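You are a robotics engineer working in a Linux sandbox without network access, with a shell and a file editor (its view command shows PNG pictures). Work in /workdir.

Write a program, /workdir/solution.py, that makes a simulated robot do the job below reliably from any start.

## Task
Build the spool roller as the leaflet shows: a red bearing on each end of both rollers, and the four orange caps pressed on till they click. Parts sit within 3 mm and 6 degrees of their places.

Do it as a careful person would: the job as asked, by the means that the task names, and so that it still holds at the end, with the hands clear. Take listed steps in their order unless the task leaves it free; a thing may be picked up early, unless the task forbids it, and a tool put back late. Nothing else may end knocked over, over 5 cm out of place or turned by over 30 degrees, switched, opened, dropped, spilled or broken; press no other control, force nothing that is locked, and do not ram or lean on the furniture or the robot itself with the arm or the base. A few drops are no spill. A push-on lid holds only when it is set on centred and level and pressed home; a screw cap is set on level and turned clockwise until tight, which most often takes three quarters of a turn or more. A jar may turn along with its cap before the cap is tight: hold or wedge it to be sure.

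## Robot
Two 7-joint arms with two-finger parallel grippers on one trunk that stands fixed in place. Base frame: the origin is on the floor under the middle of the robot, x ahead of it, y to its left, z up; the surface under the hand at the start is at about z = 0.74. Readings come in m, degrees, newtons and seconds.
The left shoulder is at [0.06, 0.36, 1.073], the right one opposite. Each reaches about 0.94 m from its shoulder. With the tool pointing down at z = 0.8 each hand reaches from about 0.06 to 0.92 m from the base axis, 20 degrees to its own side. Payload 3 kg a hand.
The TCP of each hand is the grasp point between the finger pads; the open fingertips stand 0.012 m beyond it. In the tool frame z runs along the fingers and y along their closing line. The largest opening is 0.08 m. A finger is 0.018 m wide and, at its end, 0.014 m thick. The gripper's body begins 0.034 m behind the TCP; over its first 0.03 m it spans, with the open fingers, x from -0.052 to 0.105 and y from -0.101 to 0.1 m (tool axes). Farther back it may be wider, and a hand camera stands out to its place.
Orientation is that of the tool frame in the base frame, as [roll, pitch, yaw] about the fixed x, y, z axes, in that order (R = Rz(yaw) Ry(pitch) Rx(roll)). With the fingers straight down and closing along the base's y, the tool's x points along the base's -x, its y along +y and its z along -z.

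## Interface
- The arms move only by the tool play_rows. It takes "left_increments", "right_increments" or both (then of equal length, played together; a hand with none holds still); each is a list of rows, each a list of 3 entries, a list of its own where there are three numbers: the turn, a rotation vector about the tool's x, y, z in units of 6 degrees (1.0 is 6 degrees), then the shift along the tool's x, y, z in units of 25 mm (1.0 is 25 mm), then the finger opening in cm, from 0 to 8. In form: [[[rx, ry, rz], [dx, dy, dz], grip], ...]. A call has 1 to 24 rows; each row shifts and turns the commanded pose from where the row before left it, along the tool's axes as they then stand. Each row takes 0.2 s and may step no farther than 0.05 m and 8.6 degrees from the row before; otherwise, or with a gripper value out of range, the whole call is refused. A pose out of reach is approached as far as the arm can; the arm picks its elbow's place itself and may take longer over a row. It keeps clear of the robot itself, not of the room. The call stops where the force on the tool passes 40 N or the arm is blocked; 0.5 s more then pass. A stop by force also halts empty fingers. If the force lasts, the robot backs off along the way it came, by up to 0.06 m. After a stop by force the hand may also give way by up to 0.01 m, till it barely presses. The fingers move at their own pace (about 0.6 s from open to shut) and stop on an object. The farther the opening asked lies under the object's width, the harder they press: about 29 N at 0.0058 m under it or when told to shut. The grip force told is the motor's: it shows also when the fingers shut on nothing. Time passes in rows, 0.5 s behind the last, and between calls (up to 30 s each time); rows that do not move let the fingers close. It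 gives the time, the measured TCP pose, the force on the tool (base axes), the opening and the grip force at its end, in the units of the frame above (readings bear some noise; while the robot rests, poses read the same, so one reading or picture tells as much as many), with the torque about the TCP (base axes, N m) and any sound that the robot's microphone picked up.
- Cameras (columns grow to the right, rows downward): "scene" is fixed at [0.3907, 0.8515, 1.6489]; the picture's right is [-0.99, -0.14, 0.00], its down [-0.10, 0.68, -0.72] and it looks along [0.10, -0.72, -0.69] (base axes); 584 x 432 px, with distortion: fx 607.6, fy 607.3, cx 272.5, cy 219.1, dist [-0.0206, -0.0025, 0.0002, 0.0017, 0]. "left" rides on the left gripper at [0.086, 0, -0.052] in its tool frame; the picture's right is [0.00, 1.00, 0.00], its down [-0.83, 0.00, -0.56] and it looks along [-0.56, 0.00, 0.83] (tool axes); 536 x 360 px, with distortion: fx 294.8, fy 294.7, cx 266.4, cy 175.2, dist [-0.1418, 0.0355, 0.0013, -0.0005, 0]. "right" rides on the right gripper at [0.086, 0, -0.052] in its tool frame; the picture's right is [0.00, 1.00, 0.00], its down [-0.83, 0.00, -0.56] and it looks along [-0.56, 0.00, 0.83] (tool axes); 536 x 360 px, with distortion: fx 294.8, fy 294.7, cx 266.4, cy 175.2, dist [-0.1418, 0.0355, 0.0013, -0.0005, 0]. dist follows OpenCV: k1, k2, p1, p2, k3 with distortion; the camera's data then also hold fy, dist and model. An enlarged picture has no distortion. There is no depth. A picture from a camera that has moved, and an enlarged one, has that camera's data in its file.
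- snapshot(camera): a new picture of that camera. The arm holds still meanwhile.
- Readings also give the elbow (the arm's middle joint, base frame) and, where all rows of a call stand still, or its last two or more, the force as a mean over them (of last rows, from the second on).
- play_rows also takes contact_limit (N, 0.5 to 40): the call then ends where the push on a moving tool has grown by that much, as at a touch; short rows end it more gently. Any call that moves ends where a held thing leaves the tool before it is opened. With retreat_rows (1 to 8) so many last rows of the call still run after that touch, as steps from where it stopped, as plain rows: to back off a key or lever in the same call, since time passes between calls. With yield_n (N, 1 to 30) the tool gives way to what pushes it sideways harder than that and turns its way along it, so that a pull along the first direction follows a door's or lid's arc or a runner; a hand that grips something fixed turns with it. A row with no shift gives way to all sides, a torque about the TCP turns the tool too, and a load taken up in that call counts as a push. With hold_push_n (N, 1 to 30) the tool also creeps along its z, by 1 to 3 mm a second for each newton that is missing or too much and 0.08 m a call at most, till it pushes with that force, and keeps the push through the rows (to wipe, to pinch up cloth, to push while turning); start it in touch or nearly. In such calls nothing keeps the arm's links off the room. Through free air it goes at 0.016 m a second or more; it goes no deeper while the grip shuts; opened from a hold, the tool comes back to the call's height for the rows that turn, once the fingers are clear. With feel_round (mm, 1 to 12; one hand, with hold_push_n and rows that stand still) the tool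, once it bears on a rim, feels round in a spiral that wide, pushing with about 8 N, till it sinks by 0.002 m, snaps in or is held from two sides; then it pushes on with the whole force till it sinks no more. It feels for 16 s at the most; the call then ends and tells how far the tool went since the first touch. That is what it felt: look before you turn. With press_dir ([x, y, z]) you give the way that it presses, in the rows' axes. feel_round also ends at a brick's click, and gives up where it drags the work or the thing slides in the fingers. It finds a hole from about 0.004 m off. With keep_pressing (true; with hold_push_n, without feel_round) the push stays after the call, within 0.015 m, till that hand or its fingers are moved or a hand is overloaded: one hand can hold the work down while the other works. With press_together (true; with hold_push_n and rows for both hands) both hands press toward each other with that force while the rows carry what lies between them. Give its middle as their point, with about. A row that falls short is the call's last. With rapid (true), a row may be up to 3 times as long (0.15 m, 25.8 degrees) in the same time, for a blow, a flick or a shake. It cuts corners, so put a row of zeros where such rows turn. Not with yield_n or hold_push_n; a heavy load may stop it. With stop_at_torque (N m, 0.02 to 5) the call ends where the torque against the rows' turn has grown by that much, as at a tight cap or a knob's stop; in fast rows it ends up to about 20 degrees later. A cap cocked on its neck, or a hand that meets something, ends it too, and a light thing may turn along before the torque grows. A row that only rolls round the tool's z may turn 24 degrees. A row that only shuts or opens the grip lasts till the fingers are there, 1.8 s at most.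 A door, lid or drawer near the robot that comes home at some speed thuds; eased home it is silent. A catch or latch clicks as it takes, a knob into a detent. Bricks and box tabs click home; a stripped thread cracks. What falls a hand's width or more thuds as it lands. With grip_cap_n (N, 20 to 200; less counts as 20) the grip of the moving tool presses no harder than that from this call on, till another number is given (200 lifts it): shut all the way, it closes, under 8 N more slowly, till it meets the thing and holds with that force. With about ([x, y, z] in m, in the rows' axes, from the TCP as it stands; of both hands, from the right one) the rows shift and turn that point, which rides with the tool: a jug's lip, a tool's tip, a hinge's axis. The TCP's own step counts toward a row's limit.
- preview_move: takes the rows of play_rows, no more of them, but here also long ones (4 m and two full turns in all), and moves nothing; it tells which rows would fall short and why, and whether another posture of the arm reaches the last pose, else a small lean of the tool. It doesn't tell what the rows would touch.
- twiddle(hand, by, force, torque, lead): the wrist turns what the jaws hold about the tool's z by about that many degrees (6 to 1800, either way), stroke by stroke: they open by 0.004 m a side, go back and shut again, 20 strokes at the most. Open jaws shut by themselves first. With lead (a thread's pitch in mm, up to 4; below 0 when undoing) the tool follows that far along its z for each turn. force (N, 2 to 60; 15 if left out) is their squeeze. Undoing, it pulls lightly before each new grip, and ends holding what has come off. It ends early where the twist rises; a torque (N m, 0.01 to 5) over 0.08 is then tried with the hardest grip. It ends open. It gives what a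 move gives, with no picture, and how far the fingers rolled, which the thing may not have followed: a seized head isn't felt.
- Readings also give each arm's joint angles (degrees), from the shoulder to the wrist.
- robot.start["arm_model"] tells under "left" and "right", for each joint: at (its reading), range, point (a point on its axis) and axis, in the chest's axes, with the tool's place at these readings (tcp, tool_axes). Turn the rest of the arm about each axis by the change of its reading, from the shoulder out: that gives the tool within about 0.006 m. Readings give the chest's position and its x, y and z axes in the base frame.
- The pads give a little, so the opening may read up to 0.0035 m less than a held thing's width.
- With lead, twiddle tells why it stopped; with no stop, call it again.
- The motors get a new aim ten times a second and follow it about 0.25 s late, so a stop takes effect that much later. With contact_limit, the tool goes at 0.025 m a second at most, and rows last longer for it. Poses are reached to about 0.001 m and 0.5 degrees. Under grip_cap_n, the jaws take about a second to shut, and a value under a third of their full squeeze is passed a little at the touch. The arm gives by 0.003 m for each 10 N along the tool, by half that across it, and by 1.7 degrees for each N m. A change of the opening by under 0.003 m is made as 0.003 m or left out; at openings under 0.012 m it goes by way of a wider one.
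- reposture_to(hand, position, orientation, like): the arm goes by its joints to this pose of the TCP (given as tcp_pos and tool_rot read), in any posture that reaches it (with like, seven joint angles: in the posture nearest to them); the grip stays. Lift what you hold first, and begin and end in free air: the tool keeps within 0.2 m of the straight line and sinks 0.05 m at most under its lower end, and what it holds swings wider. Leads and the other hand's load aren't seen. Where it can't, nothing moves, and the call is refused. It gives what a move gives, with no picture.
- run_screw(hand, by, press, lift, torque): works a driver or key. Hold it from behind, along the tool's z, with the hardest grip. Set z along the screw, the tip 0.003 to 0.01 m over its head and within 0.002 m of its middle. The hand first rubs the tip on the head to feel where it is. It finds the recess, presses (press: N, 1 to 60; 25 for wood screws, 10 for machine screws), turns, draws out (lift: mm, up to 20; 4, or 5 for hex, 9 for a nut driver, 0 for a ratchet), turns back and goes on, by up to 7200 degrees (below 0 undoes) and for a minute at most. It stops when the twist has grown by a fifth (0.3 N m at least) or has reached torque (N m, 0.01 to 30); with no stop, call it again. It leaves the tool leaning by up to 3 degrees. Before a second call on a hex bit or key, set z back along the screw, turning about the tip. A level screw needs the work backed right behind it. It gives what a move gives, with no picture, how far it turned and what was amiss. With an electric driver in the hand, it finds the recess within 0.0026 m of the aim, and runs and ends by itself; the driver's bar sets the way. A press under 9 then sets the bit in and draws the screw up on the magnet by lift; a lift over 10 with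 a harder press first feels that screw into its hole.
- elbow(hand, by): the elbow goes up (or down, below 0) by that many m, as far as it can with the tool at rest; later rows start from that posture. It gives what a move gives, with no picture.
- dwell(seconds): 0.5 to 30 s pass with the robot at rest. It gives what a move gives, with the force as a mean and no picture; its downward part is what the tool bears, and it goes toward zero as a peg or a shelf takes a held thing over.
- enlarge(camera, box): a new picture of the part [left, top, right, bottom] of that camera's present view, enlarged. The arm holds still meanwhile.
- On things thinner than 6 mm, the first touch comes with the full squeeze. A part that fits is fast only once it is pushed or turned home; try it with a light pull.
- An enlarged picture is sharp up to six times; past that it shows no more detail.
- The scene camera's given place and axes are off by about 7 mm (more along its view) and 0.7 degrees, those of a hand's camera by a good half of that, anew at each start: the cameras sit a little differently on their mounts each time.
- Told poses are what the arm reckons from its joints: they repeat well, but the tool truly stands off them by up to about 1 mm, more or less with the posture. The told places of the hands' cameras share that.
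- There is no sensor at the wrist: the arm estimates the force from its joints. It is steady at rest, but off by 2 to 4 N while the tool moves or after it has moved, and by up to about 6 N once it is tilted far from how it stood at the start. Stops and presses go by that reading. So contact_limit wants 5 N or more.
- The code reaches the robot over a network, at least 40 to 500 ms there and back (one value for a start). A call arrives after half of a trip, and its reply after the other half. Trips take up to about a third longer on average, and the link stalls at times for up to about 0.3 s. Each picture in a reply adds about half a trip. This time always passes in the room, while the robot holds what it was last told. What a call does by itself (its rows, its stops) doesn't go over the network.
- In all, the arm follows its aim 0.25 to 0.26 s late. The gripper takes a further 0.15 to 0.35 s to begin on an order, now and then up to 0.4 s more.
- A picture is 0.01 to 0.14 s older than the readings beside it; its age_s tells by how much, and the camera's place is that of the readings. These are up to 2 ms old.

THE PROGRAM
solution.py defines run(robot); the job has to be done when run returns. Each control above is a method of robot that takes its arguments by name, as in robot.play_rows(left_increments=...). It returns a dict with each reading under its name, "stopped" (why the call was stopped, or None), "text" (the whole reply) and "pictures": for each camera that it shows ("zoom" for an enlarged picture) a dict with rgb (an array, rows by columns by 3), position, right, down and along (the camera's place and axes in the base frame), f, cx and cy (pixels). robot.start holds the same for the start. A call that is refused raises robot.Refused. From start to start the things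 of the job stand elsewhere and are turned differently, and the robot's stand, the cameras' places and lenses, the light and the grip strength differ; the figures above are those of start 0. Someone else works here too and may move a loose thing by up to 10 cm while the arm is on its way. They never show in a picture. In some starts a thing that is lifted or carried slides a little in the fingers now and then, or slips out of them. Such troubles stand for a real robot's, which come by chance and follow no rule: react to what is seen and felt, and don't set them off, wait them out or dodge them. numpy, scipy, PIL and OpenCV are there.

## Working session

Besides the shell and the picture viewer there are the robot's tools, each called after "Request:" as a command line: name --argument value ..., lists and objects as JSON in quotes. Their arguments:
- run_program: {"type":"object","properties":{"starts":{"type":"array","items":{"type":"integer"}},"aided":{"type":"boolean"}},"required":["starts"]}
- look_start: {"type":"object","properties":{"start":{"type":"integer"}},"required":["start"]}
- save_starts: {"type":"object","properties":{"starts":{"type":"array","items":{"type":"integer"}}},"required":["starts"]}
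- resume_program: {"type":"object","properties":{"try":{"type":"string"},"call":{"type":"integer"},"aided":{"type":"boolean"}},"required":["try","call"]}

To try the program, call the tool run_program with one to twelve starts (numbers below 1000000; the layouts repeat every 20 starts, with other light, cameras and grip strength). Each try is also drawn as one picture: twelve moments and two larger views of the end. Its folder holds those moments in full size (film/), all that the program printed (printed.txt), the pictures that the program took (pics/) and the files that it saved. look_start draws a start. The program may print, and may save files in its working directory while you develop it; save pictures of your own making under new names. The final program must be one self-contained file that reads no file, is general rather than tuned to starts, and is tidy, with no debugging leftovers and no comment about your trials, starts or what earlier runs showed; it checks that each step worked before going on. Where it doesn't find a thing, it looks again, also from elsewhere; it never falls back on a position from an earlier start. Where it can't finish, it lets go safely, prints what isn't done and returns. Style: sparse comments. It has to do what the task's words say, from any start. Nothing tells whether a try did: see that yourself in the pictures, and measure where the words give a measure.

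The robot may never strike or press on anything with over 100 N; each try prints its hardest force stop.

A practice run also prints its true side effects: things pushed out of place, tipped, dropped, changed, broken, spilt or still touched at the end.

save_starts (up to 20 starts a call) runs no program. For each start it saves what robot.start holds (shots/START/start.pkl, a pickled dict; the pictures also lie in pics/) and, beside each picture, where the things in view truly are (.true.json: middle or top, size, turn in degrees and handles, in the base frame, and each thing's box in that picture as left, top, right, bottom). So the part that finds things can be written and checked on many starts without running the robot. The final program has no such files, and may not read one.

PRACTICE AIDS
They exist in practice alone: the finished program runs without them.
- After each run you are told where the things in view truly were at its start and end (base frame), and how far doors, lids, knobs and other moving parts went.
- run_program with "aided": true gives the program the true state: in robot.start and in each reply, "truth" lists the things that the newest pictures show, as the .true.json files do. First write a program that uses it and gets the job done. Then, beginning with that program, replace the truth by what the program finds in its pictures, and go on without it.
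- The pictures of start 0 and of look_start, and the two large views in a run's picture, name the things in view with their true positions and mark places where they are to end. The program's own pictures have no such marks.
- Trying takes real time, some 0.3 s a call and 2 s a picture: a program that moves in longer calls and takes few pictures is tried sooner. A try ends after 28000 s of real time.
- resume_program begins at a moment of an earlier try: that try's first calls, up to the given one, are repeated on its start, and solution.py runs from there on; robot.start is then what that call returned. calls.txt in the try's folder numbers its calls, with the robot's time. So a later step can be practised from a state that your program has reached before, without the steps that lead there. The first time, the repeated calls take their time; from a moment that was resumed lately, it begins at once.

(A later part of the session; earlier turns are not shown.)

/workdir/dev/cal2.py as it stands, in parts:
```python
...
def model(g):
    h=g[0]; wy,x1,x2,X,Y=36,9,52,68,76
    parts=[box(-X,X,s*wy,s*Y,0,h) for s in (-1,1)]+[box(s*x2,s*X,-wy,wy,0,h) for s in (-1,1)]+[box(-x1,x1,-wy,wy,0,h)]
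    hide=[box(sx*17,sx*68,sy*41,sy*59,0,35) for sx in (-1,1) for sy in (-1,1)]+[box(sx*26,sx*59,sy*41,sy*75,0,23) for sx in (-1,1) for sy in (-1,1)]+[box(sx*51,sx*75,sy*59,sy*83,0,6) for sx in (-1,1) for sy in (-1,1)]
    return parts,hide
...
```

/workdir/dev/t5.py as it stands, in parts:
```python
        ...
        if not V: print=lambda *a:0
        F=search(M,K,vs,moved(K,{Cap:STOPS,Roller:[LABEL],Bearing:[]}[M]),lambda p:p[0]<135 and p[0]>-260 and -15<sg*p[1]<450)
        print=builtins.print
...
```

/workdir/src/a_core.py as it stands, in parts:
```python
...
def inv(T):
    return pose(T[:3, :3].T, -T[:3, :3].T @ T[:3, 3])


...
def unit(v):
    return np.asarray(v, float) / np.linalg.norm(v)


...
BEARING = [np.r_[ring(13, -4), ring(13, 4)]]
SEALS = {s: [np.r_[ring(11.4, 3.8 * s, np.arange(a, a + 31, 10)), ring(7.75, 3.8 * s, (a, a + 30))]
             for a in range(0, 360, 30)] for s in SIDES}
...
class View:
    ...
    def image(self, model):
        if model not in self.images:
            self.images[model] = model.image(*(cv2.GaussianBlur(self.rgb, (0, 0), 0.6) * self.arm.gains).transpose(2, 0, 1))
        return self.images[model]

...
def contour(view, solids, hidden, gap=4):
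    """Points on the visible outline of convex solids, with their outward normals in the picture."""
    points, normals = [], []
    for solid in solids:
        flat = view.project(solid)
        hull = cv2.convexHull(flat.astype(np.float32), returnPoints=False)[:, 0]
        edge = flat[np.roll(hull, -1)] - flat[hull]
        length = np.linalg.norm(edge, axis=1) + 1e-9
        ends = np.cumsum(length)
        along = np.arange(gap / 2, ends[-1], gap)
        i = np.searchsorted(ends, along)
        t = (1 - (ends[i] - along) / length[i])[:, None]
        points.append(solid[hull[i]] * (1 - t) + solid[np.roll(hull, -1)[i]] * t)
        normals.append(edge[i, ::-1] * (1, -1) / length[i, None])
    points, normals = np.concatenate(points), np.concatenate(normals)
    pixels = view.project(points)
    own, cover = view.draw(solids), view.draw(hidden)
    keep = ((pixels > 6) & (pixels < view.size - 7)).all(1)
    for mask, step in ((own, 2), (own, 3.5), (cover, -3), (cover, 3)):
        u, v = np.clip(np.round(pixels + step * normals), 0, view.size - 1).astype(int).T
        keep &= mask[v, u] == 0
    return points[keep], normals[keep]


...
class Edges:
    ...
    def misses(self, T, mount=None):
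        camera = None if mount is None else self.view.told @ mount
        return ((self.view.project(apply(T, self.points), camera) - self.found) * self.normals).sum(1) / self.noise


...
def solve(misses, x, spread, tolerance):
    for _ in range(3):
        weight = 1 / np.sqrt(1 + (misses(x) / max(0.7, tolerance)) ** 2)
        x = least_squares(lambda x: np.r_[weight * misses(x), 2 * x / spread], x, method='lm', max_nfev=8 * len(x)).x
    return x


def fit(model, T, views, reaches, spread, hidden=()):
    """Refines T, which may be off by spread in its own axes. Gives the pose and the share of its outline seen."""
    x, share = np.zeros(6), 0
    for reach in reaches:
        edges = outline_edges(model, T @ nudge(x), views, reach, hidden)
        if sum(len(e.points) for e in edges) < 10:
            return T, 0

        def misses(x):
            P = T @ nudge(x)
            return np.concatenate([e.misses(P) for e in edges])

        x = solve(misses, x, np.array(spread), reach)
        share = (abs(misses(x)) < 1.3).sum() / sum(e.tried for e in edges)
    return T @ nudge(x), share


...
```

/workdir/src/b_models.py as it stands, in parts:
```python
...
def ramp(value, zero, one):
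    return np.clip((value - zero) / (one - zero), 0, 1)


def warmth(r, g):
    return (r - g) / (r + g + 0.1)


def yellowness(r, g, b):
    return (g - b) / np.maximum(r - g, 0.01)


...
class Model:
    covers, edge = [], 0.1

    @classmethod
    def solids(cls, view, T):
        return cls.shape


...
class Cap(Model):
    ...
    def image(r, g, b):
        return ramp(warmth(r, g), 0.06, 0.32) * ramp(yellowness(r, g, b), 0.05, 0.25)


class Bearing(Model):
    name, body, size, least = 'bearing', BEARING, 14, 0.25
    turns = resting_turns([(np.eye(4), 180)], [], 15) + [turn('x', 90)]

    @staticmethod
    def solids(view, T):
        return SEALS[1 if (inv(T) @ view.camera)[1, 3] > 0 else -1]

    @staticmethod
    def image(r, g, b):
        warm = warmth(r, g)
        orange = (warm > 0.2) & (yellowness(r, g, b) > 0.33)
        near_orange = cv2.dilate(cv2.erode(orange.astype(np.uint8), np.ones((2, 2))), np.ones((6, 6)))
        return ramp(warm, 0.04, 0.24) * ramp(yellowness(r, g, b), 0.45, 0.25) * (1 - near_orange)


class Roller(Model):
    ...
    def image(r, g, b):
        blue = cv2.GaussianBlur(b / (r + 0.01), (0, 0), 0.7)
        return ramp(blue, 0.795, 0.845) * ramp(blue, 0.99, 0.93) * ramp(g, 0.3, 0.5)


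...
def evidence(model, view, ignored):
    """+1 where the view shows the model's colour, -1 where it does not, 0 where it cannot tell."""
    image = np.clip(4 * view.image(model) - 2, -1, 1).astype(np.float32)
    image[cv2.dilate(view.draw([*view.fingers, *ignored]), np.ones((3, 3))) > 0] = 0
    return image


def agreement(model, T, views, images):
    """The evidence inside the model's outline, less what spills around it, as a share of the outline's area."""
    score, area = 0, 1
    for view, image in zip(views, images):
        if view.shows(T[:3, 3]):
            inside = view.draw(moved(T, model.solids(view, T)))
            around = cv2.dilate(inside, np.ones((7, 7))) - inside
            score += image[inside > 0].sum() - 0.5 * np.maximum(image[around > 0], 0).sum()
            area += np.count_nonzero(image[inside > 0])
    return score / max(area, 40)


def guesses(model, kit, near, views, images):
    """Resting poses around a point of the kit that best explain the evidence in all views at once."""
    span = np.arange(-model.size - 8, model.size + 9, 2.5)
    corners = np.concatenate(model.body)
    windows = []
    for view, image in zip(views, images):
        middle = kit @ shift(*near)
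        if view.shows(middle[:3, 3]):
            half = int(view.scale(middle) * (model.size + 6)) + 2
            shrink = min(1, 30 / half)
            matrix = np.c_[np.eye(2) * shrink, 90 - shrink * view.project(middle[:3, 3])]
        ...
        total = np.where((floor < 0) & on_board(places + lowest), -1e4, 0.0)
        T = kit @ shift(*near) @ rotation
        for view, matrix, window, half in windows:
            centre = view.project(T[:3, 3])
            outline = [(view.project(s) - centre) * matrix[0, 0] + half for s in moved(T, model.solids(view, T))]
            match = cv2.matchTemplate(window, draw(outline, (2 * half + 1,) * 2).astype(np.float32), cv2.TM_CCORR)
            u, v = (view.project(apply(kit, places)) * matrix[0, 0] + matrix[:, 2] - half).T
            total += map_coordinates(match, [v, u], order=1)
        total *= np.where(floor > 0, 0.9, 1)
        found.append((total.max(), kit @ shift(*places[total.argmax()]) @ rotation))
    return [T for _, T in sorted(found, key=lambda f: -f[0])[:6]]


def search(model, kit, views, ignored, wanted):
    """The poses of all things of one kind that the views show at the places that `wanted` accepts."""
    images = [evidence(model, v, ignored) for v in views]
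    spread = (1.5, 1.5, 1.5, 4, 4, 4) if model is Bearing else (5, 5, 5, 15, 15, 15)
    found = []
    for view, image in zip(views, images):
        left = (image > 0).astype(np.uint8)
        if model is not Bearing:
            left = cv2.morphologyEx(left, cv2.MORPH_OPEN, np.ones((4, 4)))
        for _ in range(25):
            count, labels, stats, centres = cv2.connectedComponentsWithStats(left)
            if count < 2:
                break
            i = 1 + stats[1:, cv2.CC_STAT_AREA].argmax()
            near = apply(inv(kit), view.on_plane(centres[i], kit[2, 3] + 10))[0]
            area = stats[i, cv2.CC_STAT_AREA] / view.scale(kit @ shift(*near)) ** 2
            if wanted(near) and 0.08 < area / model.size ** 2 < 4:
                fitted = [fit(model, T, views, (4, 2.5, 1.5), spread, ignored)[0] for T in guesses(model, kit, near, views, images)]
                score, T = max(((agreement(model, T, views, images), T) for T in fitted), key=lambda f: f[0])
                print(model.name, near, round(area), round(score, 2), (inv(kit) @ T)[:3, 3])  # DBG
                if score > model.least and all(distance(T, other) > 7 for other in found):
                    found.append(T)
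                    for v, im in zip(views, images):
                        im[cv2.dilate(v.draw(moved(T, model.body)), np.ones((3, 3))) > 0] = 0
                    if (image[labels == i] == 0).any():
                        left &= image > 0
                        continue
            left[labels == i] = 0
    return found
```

View /workdir/pics/m.png

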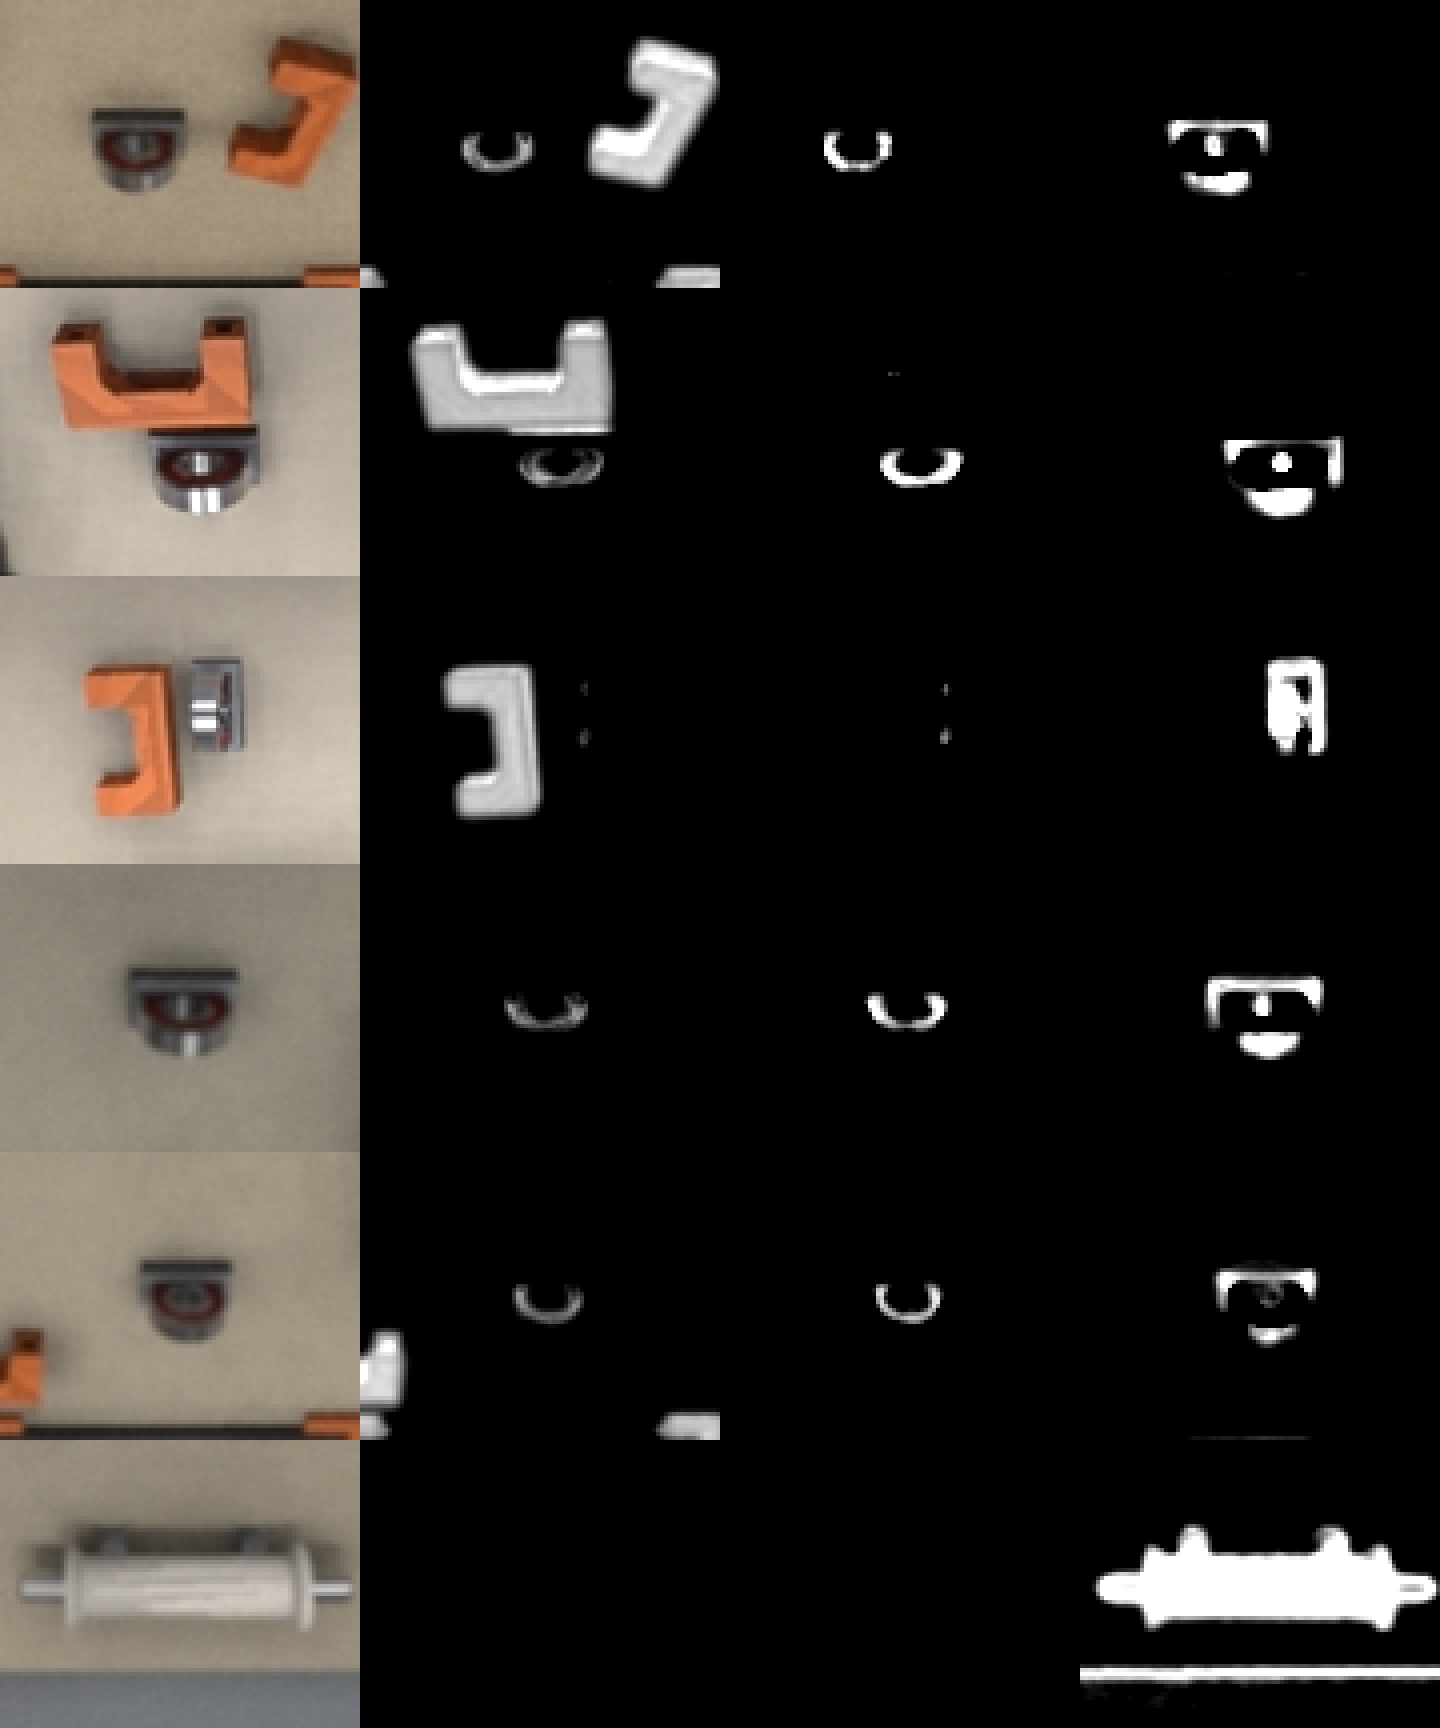

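```bash
cd /workdir/src && python3 - <<'EOF'
s=open('b_models.py').read()
s=s.replace("(r + g + 0.1)","(r + g + 0.3)")
s=s.replace("ramp(warmth(r, g), 0.06, 0.32) * ramp(yellowness(r, g, b), 0.05, 0.25)","ramp(warmth(r, g), 0.04, 0.25) * ramp(yellowness(r, g, b), 0.15, 0.35)")
s=s.replace("""        return SEALS[1 if (inv(T) @ view.camera)[1, 3] > 0 else -1]
""","""        facing = unit((inv(T) @ view.camera)[:3, 3])[1]
        seal = SEALS[1 if facing > 0 else -1] if abs(facing) > 0.22 else []
        return [s for s in seal if T[2, :3] @ s.mean(0) > -4]
""")
s=s.replace("(warm > 0.2) & (yellowness(r, g, b) > 0.33)","(warm > 0.17) & (yellowness(r, g, b) > 0.36)").replace("ramp(warm, 0.04, 0.24)","ramp(warm, 0.03, 0.18)")
s=s.replace("ramp(g, 0.3, 0.5)","ramp(g, 0.45, 0.7)")
s=s.replace("np.arange(-model.size - 8, model.size + 9, 2.5)","np.linspace(-1, 1, 33) * (model.size + 6)")
s=s.replace("np.where(floor > 0, 0.9, 1)","np.where(floor > 0, 0.9, 1) - 0.002 * abs(floor)")
s=s.replace("cv2.dilate(inside, np.ones((7, 7))) - inside","cv2.dilate(inside, np.ones((7, 7))) - cv2.dilate(inside, np.ones((3, 3)))")
s=s.replace("np.clip(4 * view.image(model) - 2, -1, 1)","np.clip(4 * view.image(model) - 2, -model.doubt, 1)").replace("covers, edge = [], 0.1","covers, edge, doubt = [], 0.1, 1")
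s=s.replace("name, body, size, least = 'bearing', BEARING, 14, 0.25","name, body, size, least, doubt = 'bearing', BEARING, 14, 0.4, 0.4")
s=s.replace("(1.5, 1.5, 1.5, 4, 4, 4) if","(1, 1, 0.2, 0.5, 0.5, 4) if")
open('b_models.py','w').write(s)
s=open('a_core.py').read()
s=s.replace("""    points, normals = [], []
    for solid in solids:""","""    points, normals = [np.zeros((0, 3))], [np.zeros((0, 2))]
    for solid in solids:""")
s=s.replace("""    x, share = np.zeros(6), 0
    for reach in reaches:
        edges""","""    x, share = np.zeros(7), 0
    for reach in reaches:
        edges""")
s=s.replace("""            return np.concatenate([e.misses(P) for e in edges])

        x = solve(misses, x, np.array(spread), reach)""","""            return np.concatenate([e.misses(P) + x[6] / e.noise for e in edges])

        x = solve(misses, x, np.r_[spread, 0.3], reach)""")
s=s.replace("(0, 0), 0.6) * self.arm.gains","(0, 0), 0.5) * self.arm.gains")
open('a_core.py','w').write(s)
EOF
cd ../dev; sed -i 's/p\[0\]>-260/p[0]>-195/' t5.py; python3 t5.py
```

```text
cap [-126.51  146.7    10.  ] 1035 0.82 [-125.22  138.22    4.59]
cap [-90.42 304.52  10.  ] 989 0.78 [-93.55 297.58  12.45]
bearing [  6.48 229.55  10.  ] 102 0.56 [  5.65 230.78  13.  ]
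bearing [  6.32 146.49  10.  ] 112 0.47 [  6.4  150.23  13.  ]
roller [ 86.57 211.29  10.  ] 2179 0.75 [ 81.07 204.79  17.99]
roller [ -3.66 148.76  10.  ] 218 -0.97 [ 46.78 189.05  48.13]
0 l  cap: (-0.4 0.3 -0.4|30) (-0.2 0.3 2.8|32) bearing: (-0.1 1.1 -0.3|90) (0.7 0.6 -0.3|90) roller: (0.4 0.2 -1.3|89) 4.2
cap [ -91.3  -236.32   10.  ] 955 0.72 [ -98.86 -232.23    6.27]
cap [ -45.26 -159.6    10.  ] 804 0.71 [ -36.92 -163.12    6.81]
bearing [   5.67 -147.78   10.  ] 102 0.38 [   4.23 -150.39   12.99]
bearing [  12.37 -230.25   10.  ] 36 0.22 [   4.54 -230.44   12.99]
bearing [  -3.34 -231.12   10.  ] 26 0.25 [   4.15 -230.28   12.99]
roller [  86.29 -203.08   10.  ] 2054 0.62 [  79.61 -204.32   18.74]
0 r  cap: (0.4 -0.4 2.0|14) (0.4 -0.3 1.4|5) bearing: roller: (-0.0 0.5 -0.1|90) 3.8
cap [-130.76    4.45   10.  ] 1219 0.82 [-139.03   -0.1    -2.47]
cap [-13.98 308.18  10.  ] 998 0.78 [-11.57 299.59   7.66]
bearing [  5.44 229.62  10.  ] 110 0.72 [  4.7  230.53  13.01]
bearing [  6.06 147.81  10.  ] 129 0.65 [  4.99 150.46  12.99]
roller [ 86.66 208.33  10.  ] 2186 0.69 [ 80.25 204.98  19.05]
roller [  3.25 147.79  10.  ] 199 -0.97 [ 59.26 200.39  43.39]
1 l  cap: (-0.9 0.7 0.1|43) (-0.7 -0.2 0.8|1) bearing: (-0.9 0.5 -0.8|90) (-0.6 0.5 -0.8|90) roller: (-0.3 0.0 -0.7|88) 4.6
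cap [-130.69   -2.48   10.  ] 1186 0.82 [-139.1     1.11   -4.82]
cap [-121.87 -216.92   10.  ] 930 0.79 [-114.54 -222.23    7.38]
cap [ -96.47 -160.31   10.  ] 807 0.77 [ -95.81 -151.98    7.29]
bearing [   6.51 -228.97   10.  ] 99 0.62 [   5.13 -230.02   13.  ]
bearing [   6.89 -146.99   10.  ] 120 0.55 [   5.49 -149.78   12.99]
roller [  87.3  -204.34   10.  ] 2060 0.64 [  77.14 -203.27   26.22]
roller [   8.58 -145.67   10.  ] 175 -0.92 [  66.69 -198.65   43.62]
1 r  cap: (-0.4 2.3 -1.9|44) (0.0 0.5 0.1|7) (0.1 0.7 0.4|3) bearing: (-0.1 -0.1 -0.5|90) (0.4 0.2 -0.5|90) roller: (-3.1 1.6 6.7|73) 5.5
cap [-137.56  116.78   10.  ] 1122 0.85 [-133.69  109.31    3.58]
cap [-122.04  254.93   10.  ] 983 0.79 [-130.3   259.47    7.02]
bearing [  5.77 230.18  10.  ] 79 0.34 [  5.85 231.19  13.01]
bearing [  5.79 147.61  10.  ] 89 0.31 [  3.58 151.5   12.99]
roller [ 88.05 208.18  10.  ] 1961 0.51 [ 81.23 205.09  18.69]
roller [  7.68 148.3   10.  ] 184 0.19 [ 65.29 198.83  45.24]
roller [ 86.93 192.57  10.  ] 1462 0.5 [ 80.67 205.    19.54]
2 l  cap: (-1.0 -0.3 -0.1|21) (-0.9 0.4 1.4|4) bearing: roller: 5.4
cap [-144.12 -299.66   10.  ] 1175 0.8 [-146.85 -312.43    0.03]
cap [-115.88 -158.46   10.  ] 867 0.73 [-107.45 -160.97    7.45]
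bearing [   6.58 -147.85   10.  ] 103 0.44 [   5.34 -151.51   13.  ]
bearing [  -1.21 -231.35   10.  ] 30 0.15 [   5.82 -231.08   13.  ]
bearing [  14.04 -230.44   10.  ] 25 0.13 [   4.97 -234.12   18.  ]
roller [  87.56 -204.98   10.  ] 1976 0.57 [  81.53 -204.55   18.02]
roller [   8.39 -146.42   10.  ] 179 -0.96 [  67.27 -199.33   43.52]
2 r  cap: (0.1 0.8 -0.3|18) (0.4 0.4 0.8|6) bearing: (0.4 -0.8 0.0|90) roller: (1.5 1.1 -1.0|89) 4.6
cap [-122.48  165.23   10.  ] 938 0.78 [-115.35  159.64    7.92]
cap [  4.83 263.28  10.  ] 945 0.78 [  4.11 255.91  13.26]
bearing [  5.82 228.42  10.  ] 96 0.57 [  5.72 229.67  13.  ]
bearing [  6.07 146.37  10.  ] 132 0.59 [  5.17 150.2   13.  ]
roller [ 87.01 207.87  10.  ] 2249 0.72 [ 80.58 205.14  19.05]
roller [  7.21 148.03  10.  ] 255 -0.94 [ 65.56 199.43  43.57]
3 l  cap: (0.5 -0.2 1.0|4) (-0.3 0.1 3.1|34) bearing: (0.6 -0.3 -0.5|90) (0.4 0.2 -0.5|90) roller: (0.6 0.4 -0.5|87) 4.7
cap [-149.09 -157.37   10.  ] 1079 0.84 [-147.57 -160.73    5.44]
cap [-107.4  -231.57   10.  ] 953 0.8 [-102.64 -239.68   10.51]
bearing [   6.72 -229.18   10.  ] 117 0.7 [   5.29 -230.04   13.01]
bearing [   6.63 -146.81   10.  ] 137 0.64 [   5.21 -149.55   12.99]
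roller [  86.68 -206.29   10.  ] 1989 0.57 [  78.1  -204.08   22.86]
3 r  cap: (-0.4 1.4 0.9|50) (0.8 0.2 3.1|16) bearing: (0.5 0.1 0.4|90) (0.6 0.6 0.3|90) roller: (-1.6 0.9 4.2|70) 3.8
cap [-133.5   292.58   10.  ] 1101 0.85 [-140.28  288.42    0.81]
cap [-118.89  102.92   10.  ] 933 0.76 [-116.55  110.23    6.78]
bearing [  5.49 229.66  10.  ] 101 0.67 [  4.56 230.65  13.01]
bearing [  5.39 147.07  10.  ] 125 0.6 [  4.45 150.95  13.  ]
roller [ 86.24 208.74  10.  ] 2090 0.63 [ 79.88 205.43  18.25]
roller [  5.34 147.66  10.  ] 200 -0.97 [ 61.67 197.92  48.76]
6 l  cap: (0.1 -0.4 -0.1|22) (0.1 0.7 0.9|1) bearing: (-0.2 1.3 0.3|90) (-0.3 1.6 0.3|90) roller: (0.1 1.1 -0.5|88) 4.6
cap [  41.19 -245.07   10.  ] 1067 0.8 [  49.26 -246.79    9.29]
cap [ -81.83 -164.47   10.  ] 773 0.77 [ -73.41 -166.06    6.59]
bearing [   6.04 -230.32   10.  ] 112 0.64 [   4.66 -231.32   13.01]
bearing [   5.96 -148.38   10.  ] 139 0.68 [   4.56 -151.05   12.99]
roller [  88.65 -204.19   10.  ] 1785 0.49 [  80.21 -204.8    20.09]
roller [   9.14 -145.22   10.  ] 234 0.18 [  64.81 -199.22   44.39]
roller [  84.21 -190.11   10.  ] 1477 0.49 [  80.58 -204.92   19.43]
6 r  cap: (0.9 0.1 1.2|25) (0.7 -0.1 1.3|3) bearing: (0.1 -0.7 0.5|90) (0.0 -0.4 0.5|90) roller: 5.5
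cap [-159.47  313.51   10.  ] 1125 0.8 [-155.51  317.77   -5.6 ]
cap [-94.63 148.62  10.  ] 837 0.78 [-86.63 150.6    6.9 ]
bearing [  6.34 230.28  10.  ] 99 0.6 [  5.34 231.26  13.01]
bearing [  5.99 147.73  10.  ] 135 0.6 [  5.87 151.5   13.  ]
roller [ 86.76 207.72  10.  ] 2164 0.68 [ 81.14 205.21  17.78]
roller [  7.98 147.73  10.  ] 203 -0.97 [ 63.67 197.23  47.63]
7 l  cap: (0.2 0.2 0.2|6) (0.6 -0.1 0.8|5) bearing: (0.5 1.4 0.4|90) (1.2 1.6 0.4|90) roller: (1.4 0.5 -0.8|88) 4.5
cap [ -38.92 -258.36   10.  ] 968 0.79 [ -36.27 -268.2    10.32]
cap [ -55.5  -165.48   10.  ] 794 0.72 [ -61.14 -158.44    6.59]
bearing [   7.41 -229.59   10.  ] 91 0.57 [   6.16 -230.62   13.  ]
bearing [   7.73 -147.81   10.  ] 118 0.54 [   6.25 -150.62   12.98]
roller [  87.46 -203.59   10.  ] 2107 0.64 [  81.51 -203.92   18.07]
roller [   7.28 -145.63   10.  ] 217 -0.97 [  62.79 -194.4    48.38]
7 r  cap: (-0.4 1.1 2.0|24) (-0.2 1.3 0.6|3) bearing: (0.1 0.0 0.2|90) (0.3 0.0 0.2|90) roller: (0.5 1.6 -0.7|90) 4.7
cap [-113.01  119.03   10.  ] 966 0.74 [-112.21  126.14    6.09]
cap [ 28.88 323.06  10.  ] 997 0.88 [ 34.87 319.7    6.8 ]
bearing [  5.55 230.45  10.  ] 100 0.63 [  5.44 231.44  13.01]
bearing [  5.5  148.59  10.  ] 111 0.48 [  4.16 151.35  12.99]
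roller [ 87.   208.32  10.  ] 2119 0.63 [ 80.8  205.28  18.21]
roller [  9.21 147.79  10.  ] 190 -0.96 [ 67.45 200.21  41.48]
9 l  cap: (-0.5 -0.3 -0.2|3) (0.2 0.2 -1.4|35) bearing: (-0.1 1.4 0.1|90) (-1.3 1.3 0.0|90) roller: (0.3 0.2 -0.7|87) 4.8
cap [  16.2  -253.21   10.  ] 1019 0.76 [  16.08 -262.6    11.41]
cap [ -96.57 -154.67   10.  ] 786 0.69 [-102.78 -148.19    6.75]
bearing [   6.17 -229.05   10.  ] 102 0.62 [   5.81 -230.23   13.  ]
bearing [   6.46 -147.9    10.  ] 96 0.36 [   3.96 -150.53   12.99]
roller [  87.39 -205.48   10.  ] 2037 0.62 [  81.33 -204.43   18.29]
roller [   9.06 -146.6    10.  ] 184 -0.94 [  67.35 -199.72   43.2 ]
9 r  cap: (-0.7 0.6 3.4|17) (-0.1 0.3 1.2|5) bearing: (0.2 -0.1 -0.1|90) roller: (0.8 0.5 -0.8|89) 4.6
cap [-66.47 114.11  10.  ] 946 0.69 [-66.37 121.35   7.25]
cap [ 35.04 322.34  10.  ] 973 0.86 [ 41.31 318.36   9.27]
bearing [  5.97 229.79  10.  ] 95 0.49 [  6.08 230.85  13.  ]
bearing [  6.88 146.52  10.  ] 98 0.36 [  4.37 150.35  13.  ]
roller [ 86.25 208.79  10.  ] 2318 0.77 [ 80.19 204.9   19.03]
roller [  5.32 148.2   10.  ] 321 -0.95 [ 63.27 199.35  47.47]
12 l  cap: (-0.1 -0.5 -0.3|5) (0.0 -0.5 -1.4|38) bearing: (0.7 0.5 -1.1|90) roller: (-0.1 -0.4 -1.0|88) 4.7
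cap [-114.12 -253.6    10.  ] 1013 0.74 [-123.43 -254.94    6.6 ]
cap [ -69.12 -149.01   10.  ] 633 0.7 [ -70.11 -150.31    6.42]
bearing [   5.91 -147.16   10.  ] 116 0.55 [   4.23 -149.95   12.99]
bearing [  13.27 -230.1    10.  ] 37 0.26 [   4.58 -230.22   13.  ]
bearing [  -1.81 -230.48   10.  ] 28 0.29 [   4.52 -230.41   13.  ]
roller [  85.92 -205.75   10.  ] 2219 0.68 [  76.8  -204.65   25.17]
12 r  cap: (-0.2 -0.1 0.7|2) (-0.2 -0.4 0.7|90) bearing: (-0.9 -0.1 -0.1|90) roller: (-3.4 0.2 6.0|79) 3.9
cap [-130.68   54.75   10.  ] 1147 0.77 [-133.01   42.94    2.12]
cap [-133.98  226.     10.  ] 972 0.84 [-134.54  233.9     2.57]
bearing [  5.74 230.2   10.  ] 123 0.75 [  4.81 231.16  13.01]
bearing [  5.39 148.14  10.  ] 124 0.59 [  5.42 150.93  12.99]
roller [ 86.4  208.15  10.  ] 2174 0.7 [ 77.69 205.1   23.62]
14 l  cap: (-0.1 -0.5 -1.0|24) (0.2 -0.2 -0.5|22) bearing: (-0.4 1.6 0.4|90) (0.4 1.3 0.3|90) roller: (-2.4 0.6 5.0|81) 4.2
cap [-101.33 -158.4    10.  ] 914 0.78 [ -94.44 -155.68    8.12]
cap [  -3.16 -273.2    10.  ] 942 0.77 [   5.28 -278.41    7.79]
bearing [   5.59 -147.33   10.  ] 117 0.48 [   3.09 -151.11   13.  ]
bearing [   5.13 -229.75   10.  ] 83 0.4 [   4.79 -229.96   12.99]
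roller [  86.31 -205.64   10.  ] 2054 0.64 [  79.73 -204.94   19.15]
14 r  cap: (-0.0 -0.3 1.5|3) (-0.3 0.1 1.5|1) bearing: (-1.9 -0.7 -0.4|90) roller: (-0.2 0.5 -0.2|90) 3.8
cap [-141.59   53.31   10.  ] 1182 0.83 [-137.29   50.73    2.47]
cap [-98.95 347.92  10.  ] 962 0.78 [-99.69 365.23  -5.09]
bearing [  5.48 231.23  10.  ] 118 0.78 [  4.55 231.44  13.  ]
bearing [  5.41 149.19  10.  ] 148 0.72 [  4.47 151.88  12.99]
roller [ 87.26 208.86  10.  ] 2138 0.7 [ 80.64 205.09  18.68]
roller [  1.37 147.36  10.  ] 234 -0.95 [ 53.03 195.88  43.35]
16 l  cap: (0.1 -0.7 0.7|28) (-0.8 0.7 1.9|3) bearing: (-0.6 1.3 1.3|90) (-0.6 1.7 1.3|90) roller: (0.5 -0.0 1.0|89) 4.4
cap [-114.   -239.09   10.  ] 1029 0.78 [-106.71 -241.48    5.08]
cap [-138.89 -150.89   10.  ] 843 0.73 [-149.95 -153.43   -3.51]
bearing [   6.   -148.17   10.  ] 118 0.5 [   4.65 -150.84   12.99]
bearing [   5.84 -229.88   10.  ] 81 0.44 [   4.38 -230.89   13.  ]
roller [  87.06 -204.85   10.  ] 2105 0.61 [  76.81 -202.55   26.21]
roller [   4.98 -145.93   10.  ] 237 -0.95 [  62.73 -196.88   49.02]
16 r  cap: (-0.2 -0.1 0.8|13) (-0.4 -0.1 0.7|19) bearing: (-0.7 -1.1 0.3|90) (-0.9 -1.1 0.3|90) roller: (-3.5 2.3 7.5|76) 4.3
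cap [ 30.32 105.07  10.  ] 995 0.73 [ 29.31 112.08   7.67]
cap [-146.27  254.03   10.  ] 671 0.78 [-147.61  255.25    7.15]
bearing [  6.02 148.18  10.  ] 97 0.4 [  4.71 151.89  13.  ]
bearing [ 11.76 230.98  10.  ] 42 0.4 [  4.52 231.26  12.99]
roller [ 85.97 208.28  10.  ] 2175 0.67 [ 76.44 204.57  25.1 ]
roller [  1.17 149.26  10.  ] 299 -0.94 [ 51.77 192.97  47.34]
18 l  cap: (-1.1 0.8 2.6|2) (-0.4 1.1 1.4|85) bearing: (-0.7 2.0 0.7|90) (-0.8 1.4 0.7|90) roller: (-3.9 -0.4 6.8|77) 4.3
cap [ -37.86 -265.58   10.  ] 998 0.74 [ -40.9  -275.32    6.68]
cap [ -68.92 -149.12   10.  ] 617 0.73 [ -69.52 -148.32    6.03]
bearing [   6.63 -229.5    10.  ] 108 0.63 [   5.35 -230.6    13.  ]
bearing [   6.21 -147.17   10.  ] 137 0.65 [   5.82 -150.86   13.  ]
roller [  86.94 -205.77   10.  ] 2047 0.84 [ 135.64 -157.9    44.21]
roller [   9.5 -146.1   10. ] 215 0.3 [  66.88 -199.93   43.3 ]
roller [   6.43 -231.31   10.  ] 166 0.4 [  66.97 -207.63   41.41]
roller [  84.31 -190.25   10.  ] 1552 0.61 [  79.85 -204.83   20.72]
18 r  cap: (0.6 -0.0 0.9|3) (0.8 1.0 0.2|80) bearing: (0.6 -0.3 -0.1|90) (1.2 -0.6 -0.1|90) roller: (56.0 47.1 25.1|76) (0.1 0.3 1.6|90) 5.8
cap [-129.57   91.24   10.  ] 1099 0.78 [-128.     96.31    2.91]
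cap [-28.35 267.55  10.  ] 900 0.79 [-28.63 275.99   9.5 ]
bearing [  5.4  230.31  10.  ] 115 0.69 [  5.47 230.52  12.99]
bearing [  5.55 148.48  10.  ] 141 0.65 [  5.42 151.31  12.99]
roller [ 86.35 208.27  10.  ] 2057 0.59 [ 80.75 205.    17.92]
19 l  cap: (-0.0 -0.3 -0.9|24) (-0.6 0.4 1.7|20) bearing: (-0.1 1.0 0.3|90) (0.0 1.7 0.3|90) roller: (0.2 0.6 -0.8|88) 3.4
cap [ -90.46 -276.61   10.  ] 1063 0.81 [ -84.86 -273.95    5.94]
cap [ -69.57 -149.03   10.  ] 608 0.73 [ -70.27 -150.18    5.27]
bearing [   5.55 -147.82   10.  ] 100 0.36 [   3.83 -150.53   12.99]
bearing [  -2.61 -231.75   10.  ] 27 0.17 [   4.92 -230.64   13.  ]
bearing [  13.76 -230.58   10.  ] 26 0.18 [   4.98 -230.67   13.  ]
roller [  87.11 -205.81   10.  ] 2103 0.62 [  80.41 -204.77   18.92]
roller [   8.65 -146.95   10.  ] 183 -0.95 [  66.59 -199.4    42.68]
19 r  cap: (-0.6 0.3 0.6|5) (-0.3 0.4 -0.3|90) bearing: roller: (0.2 0.7 -0.0|89) 4.6
```

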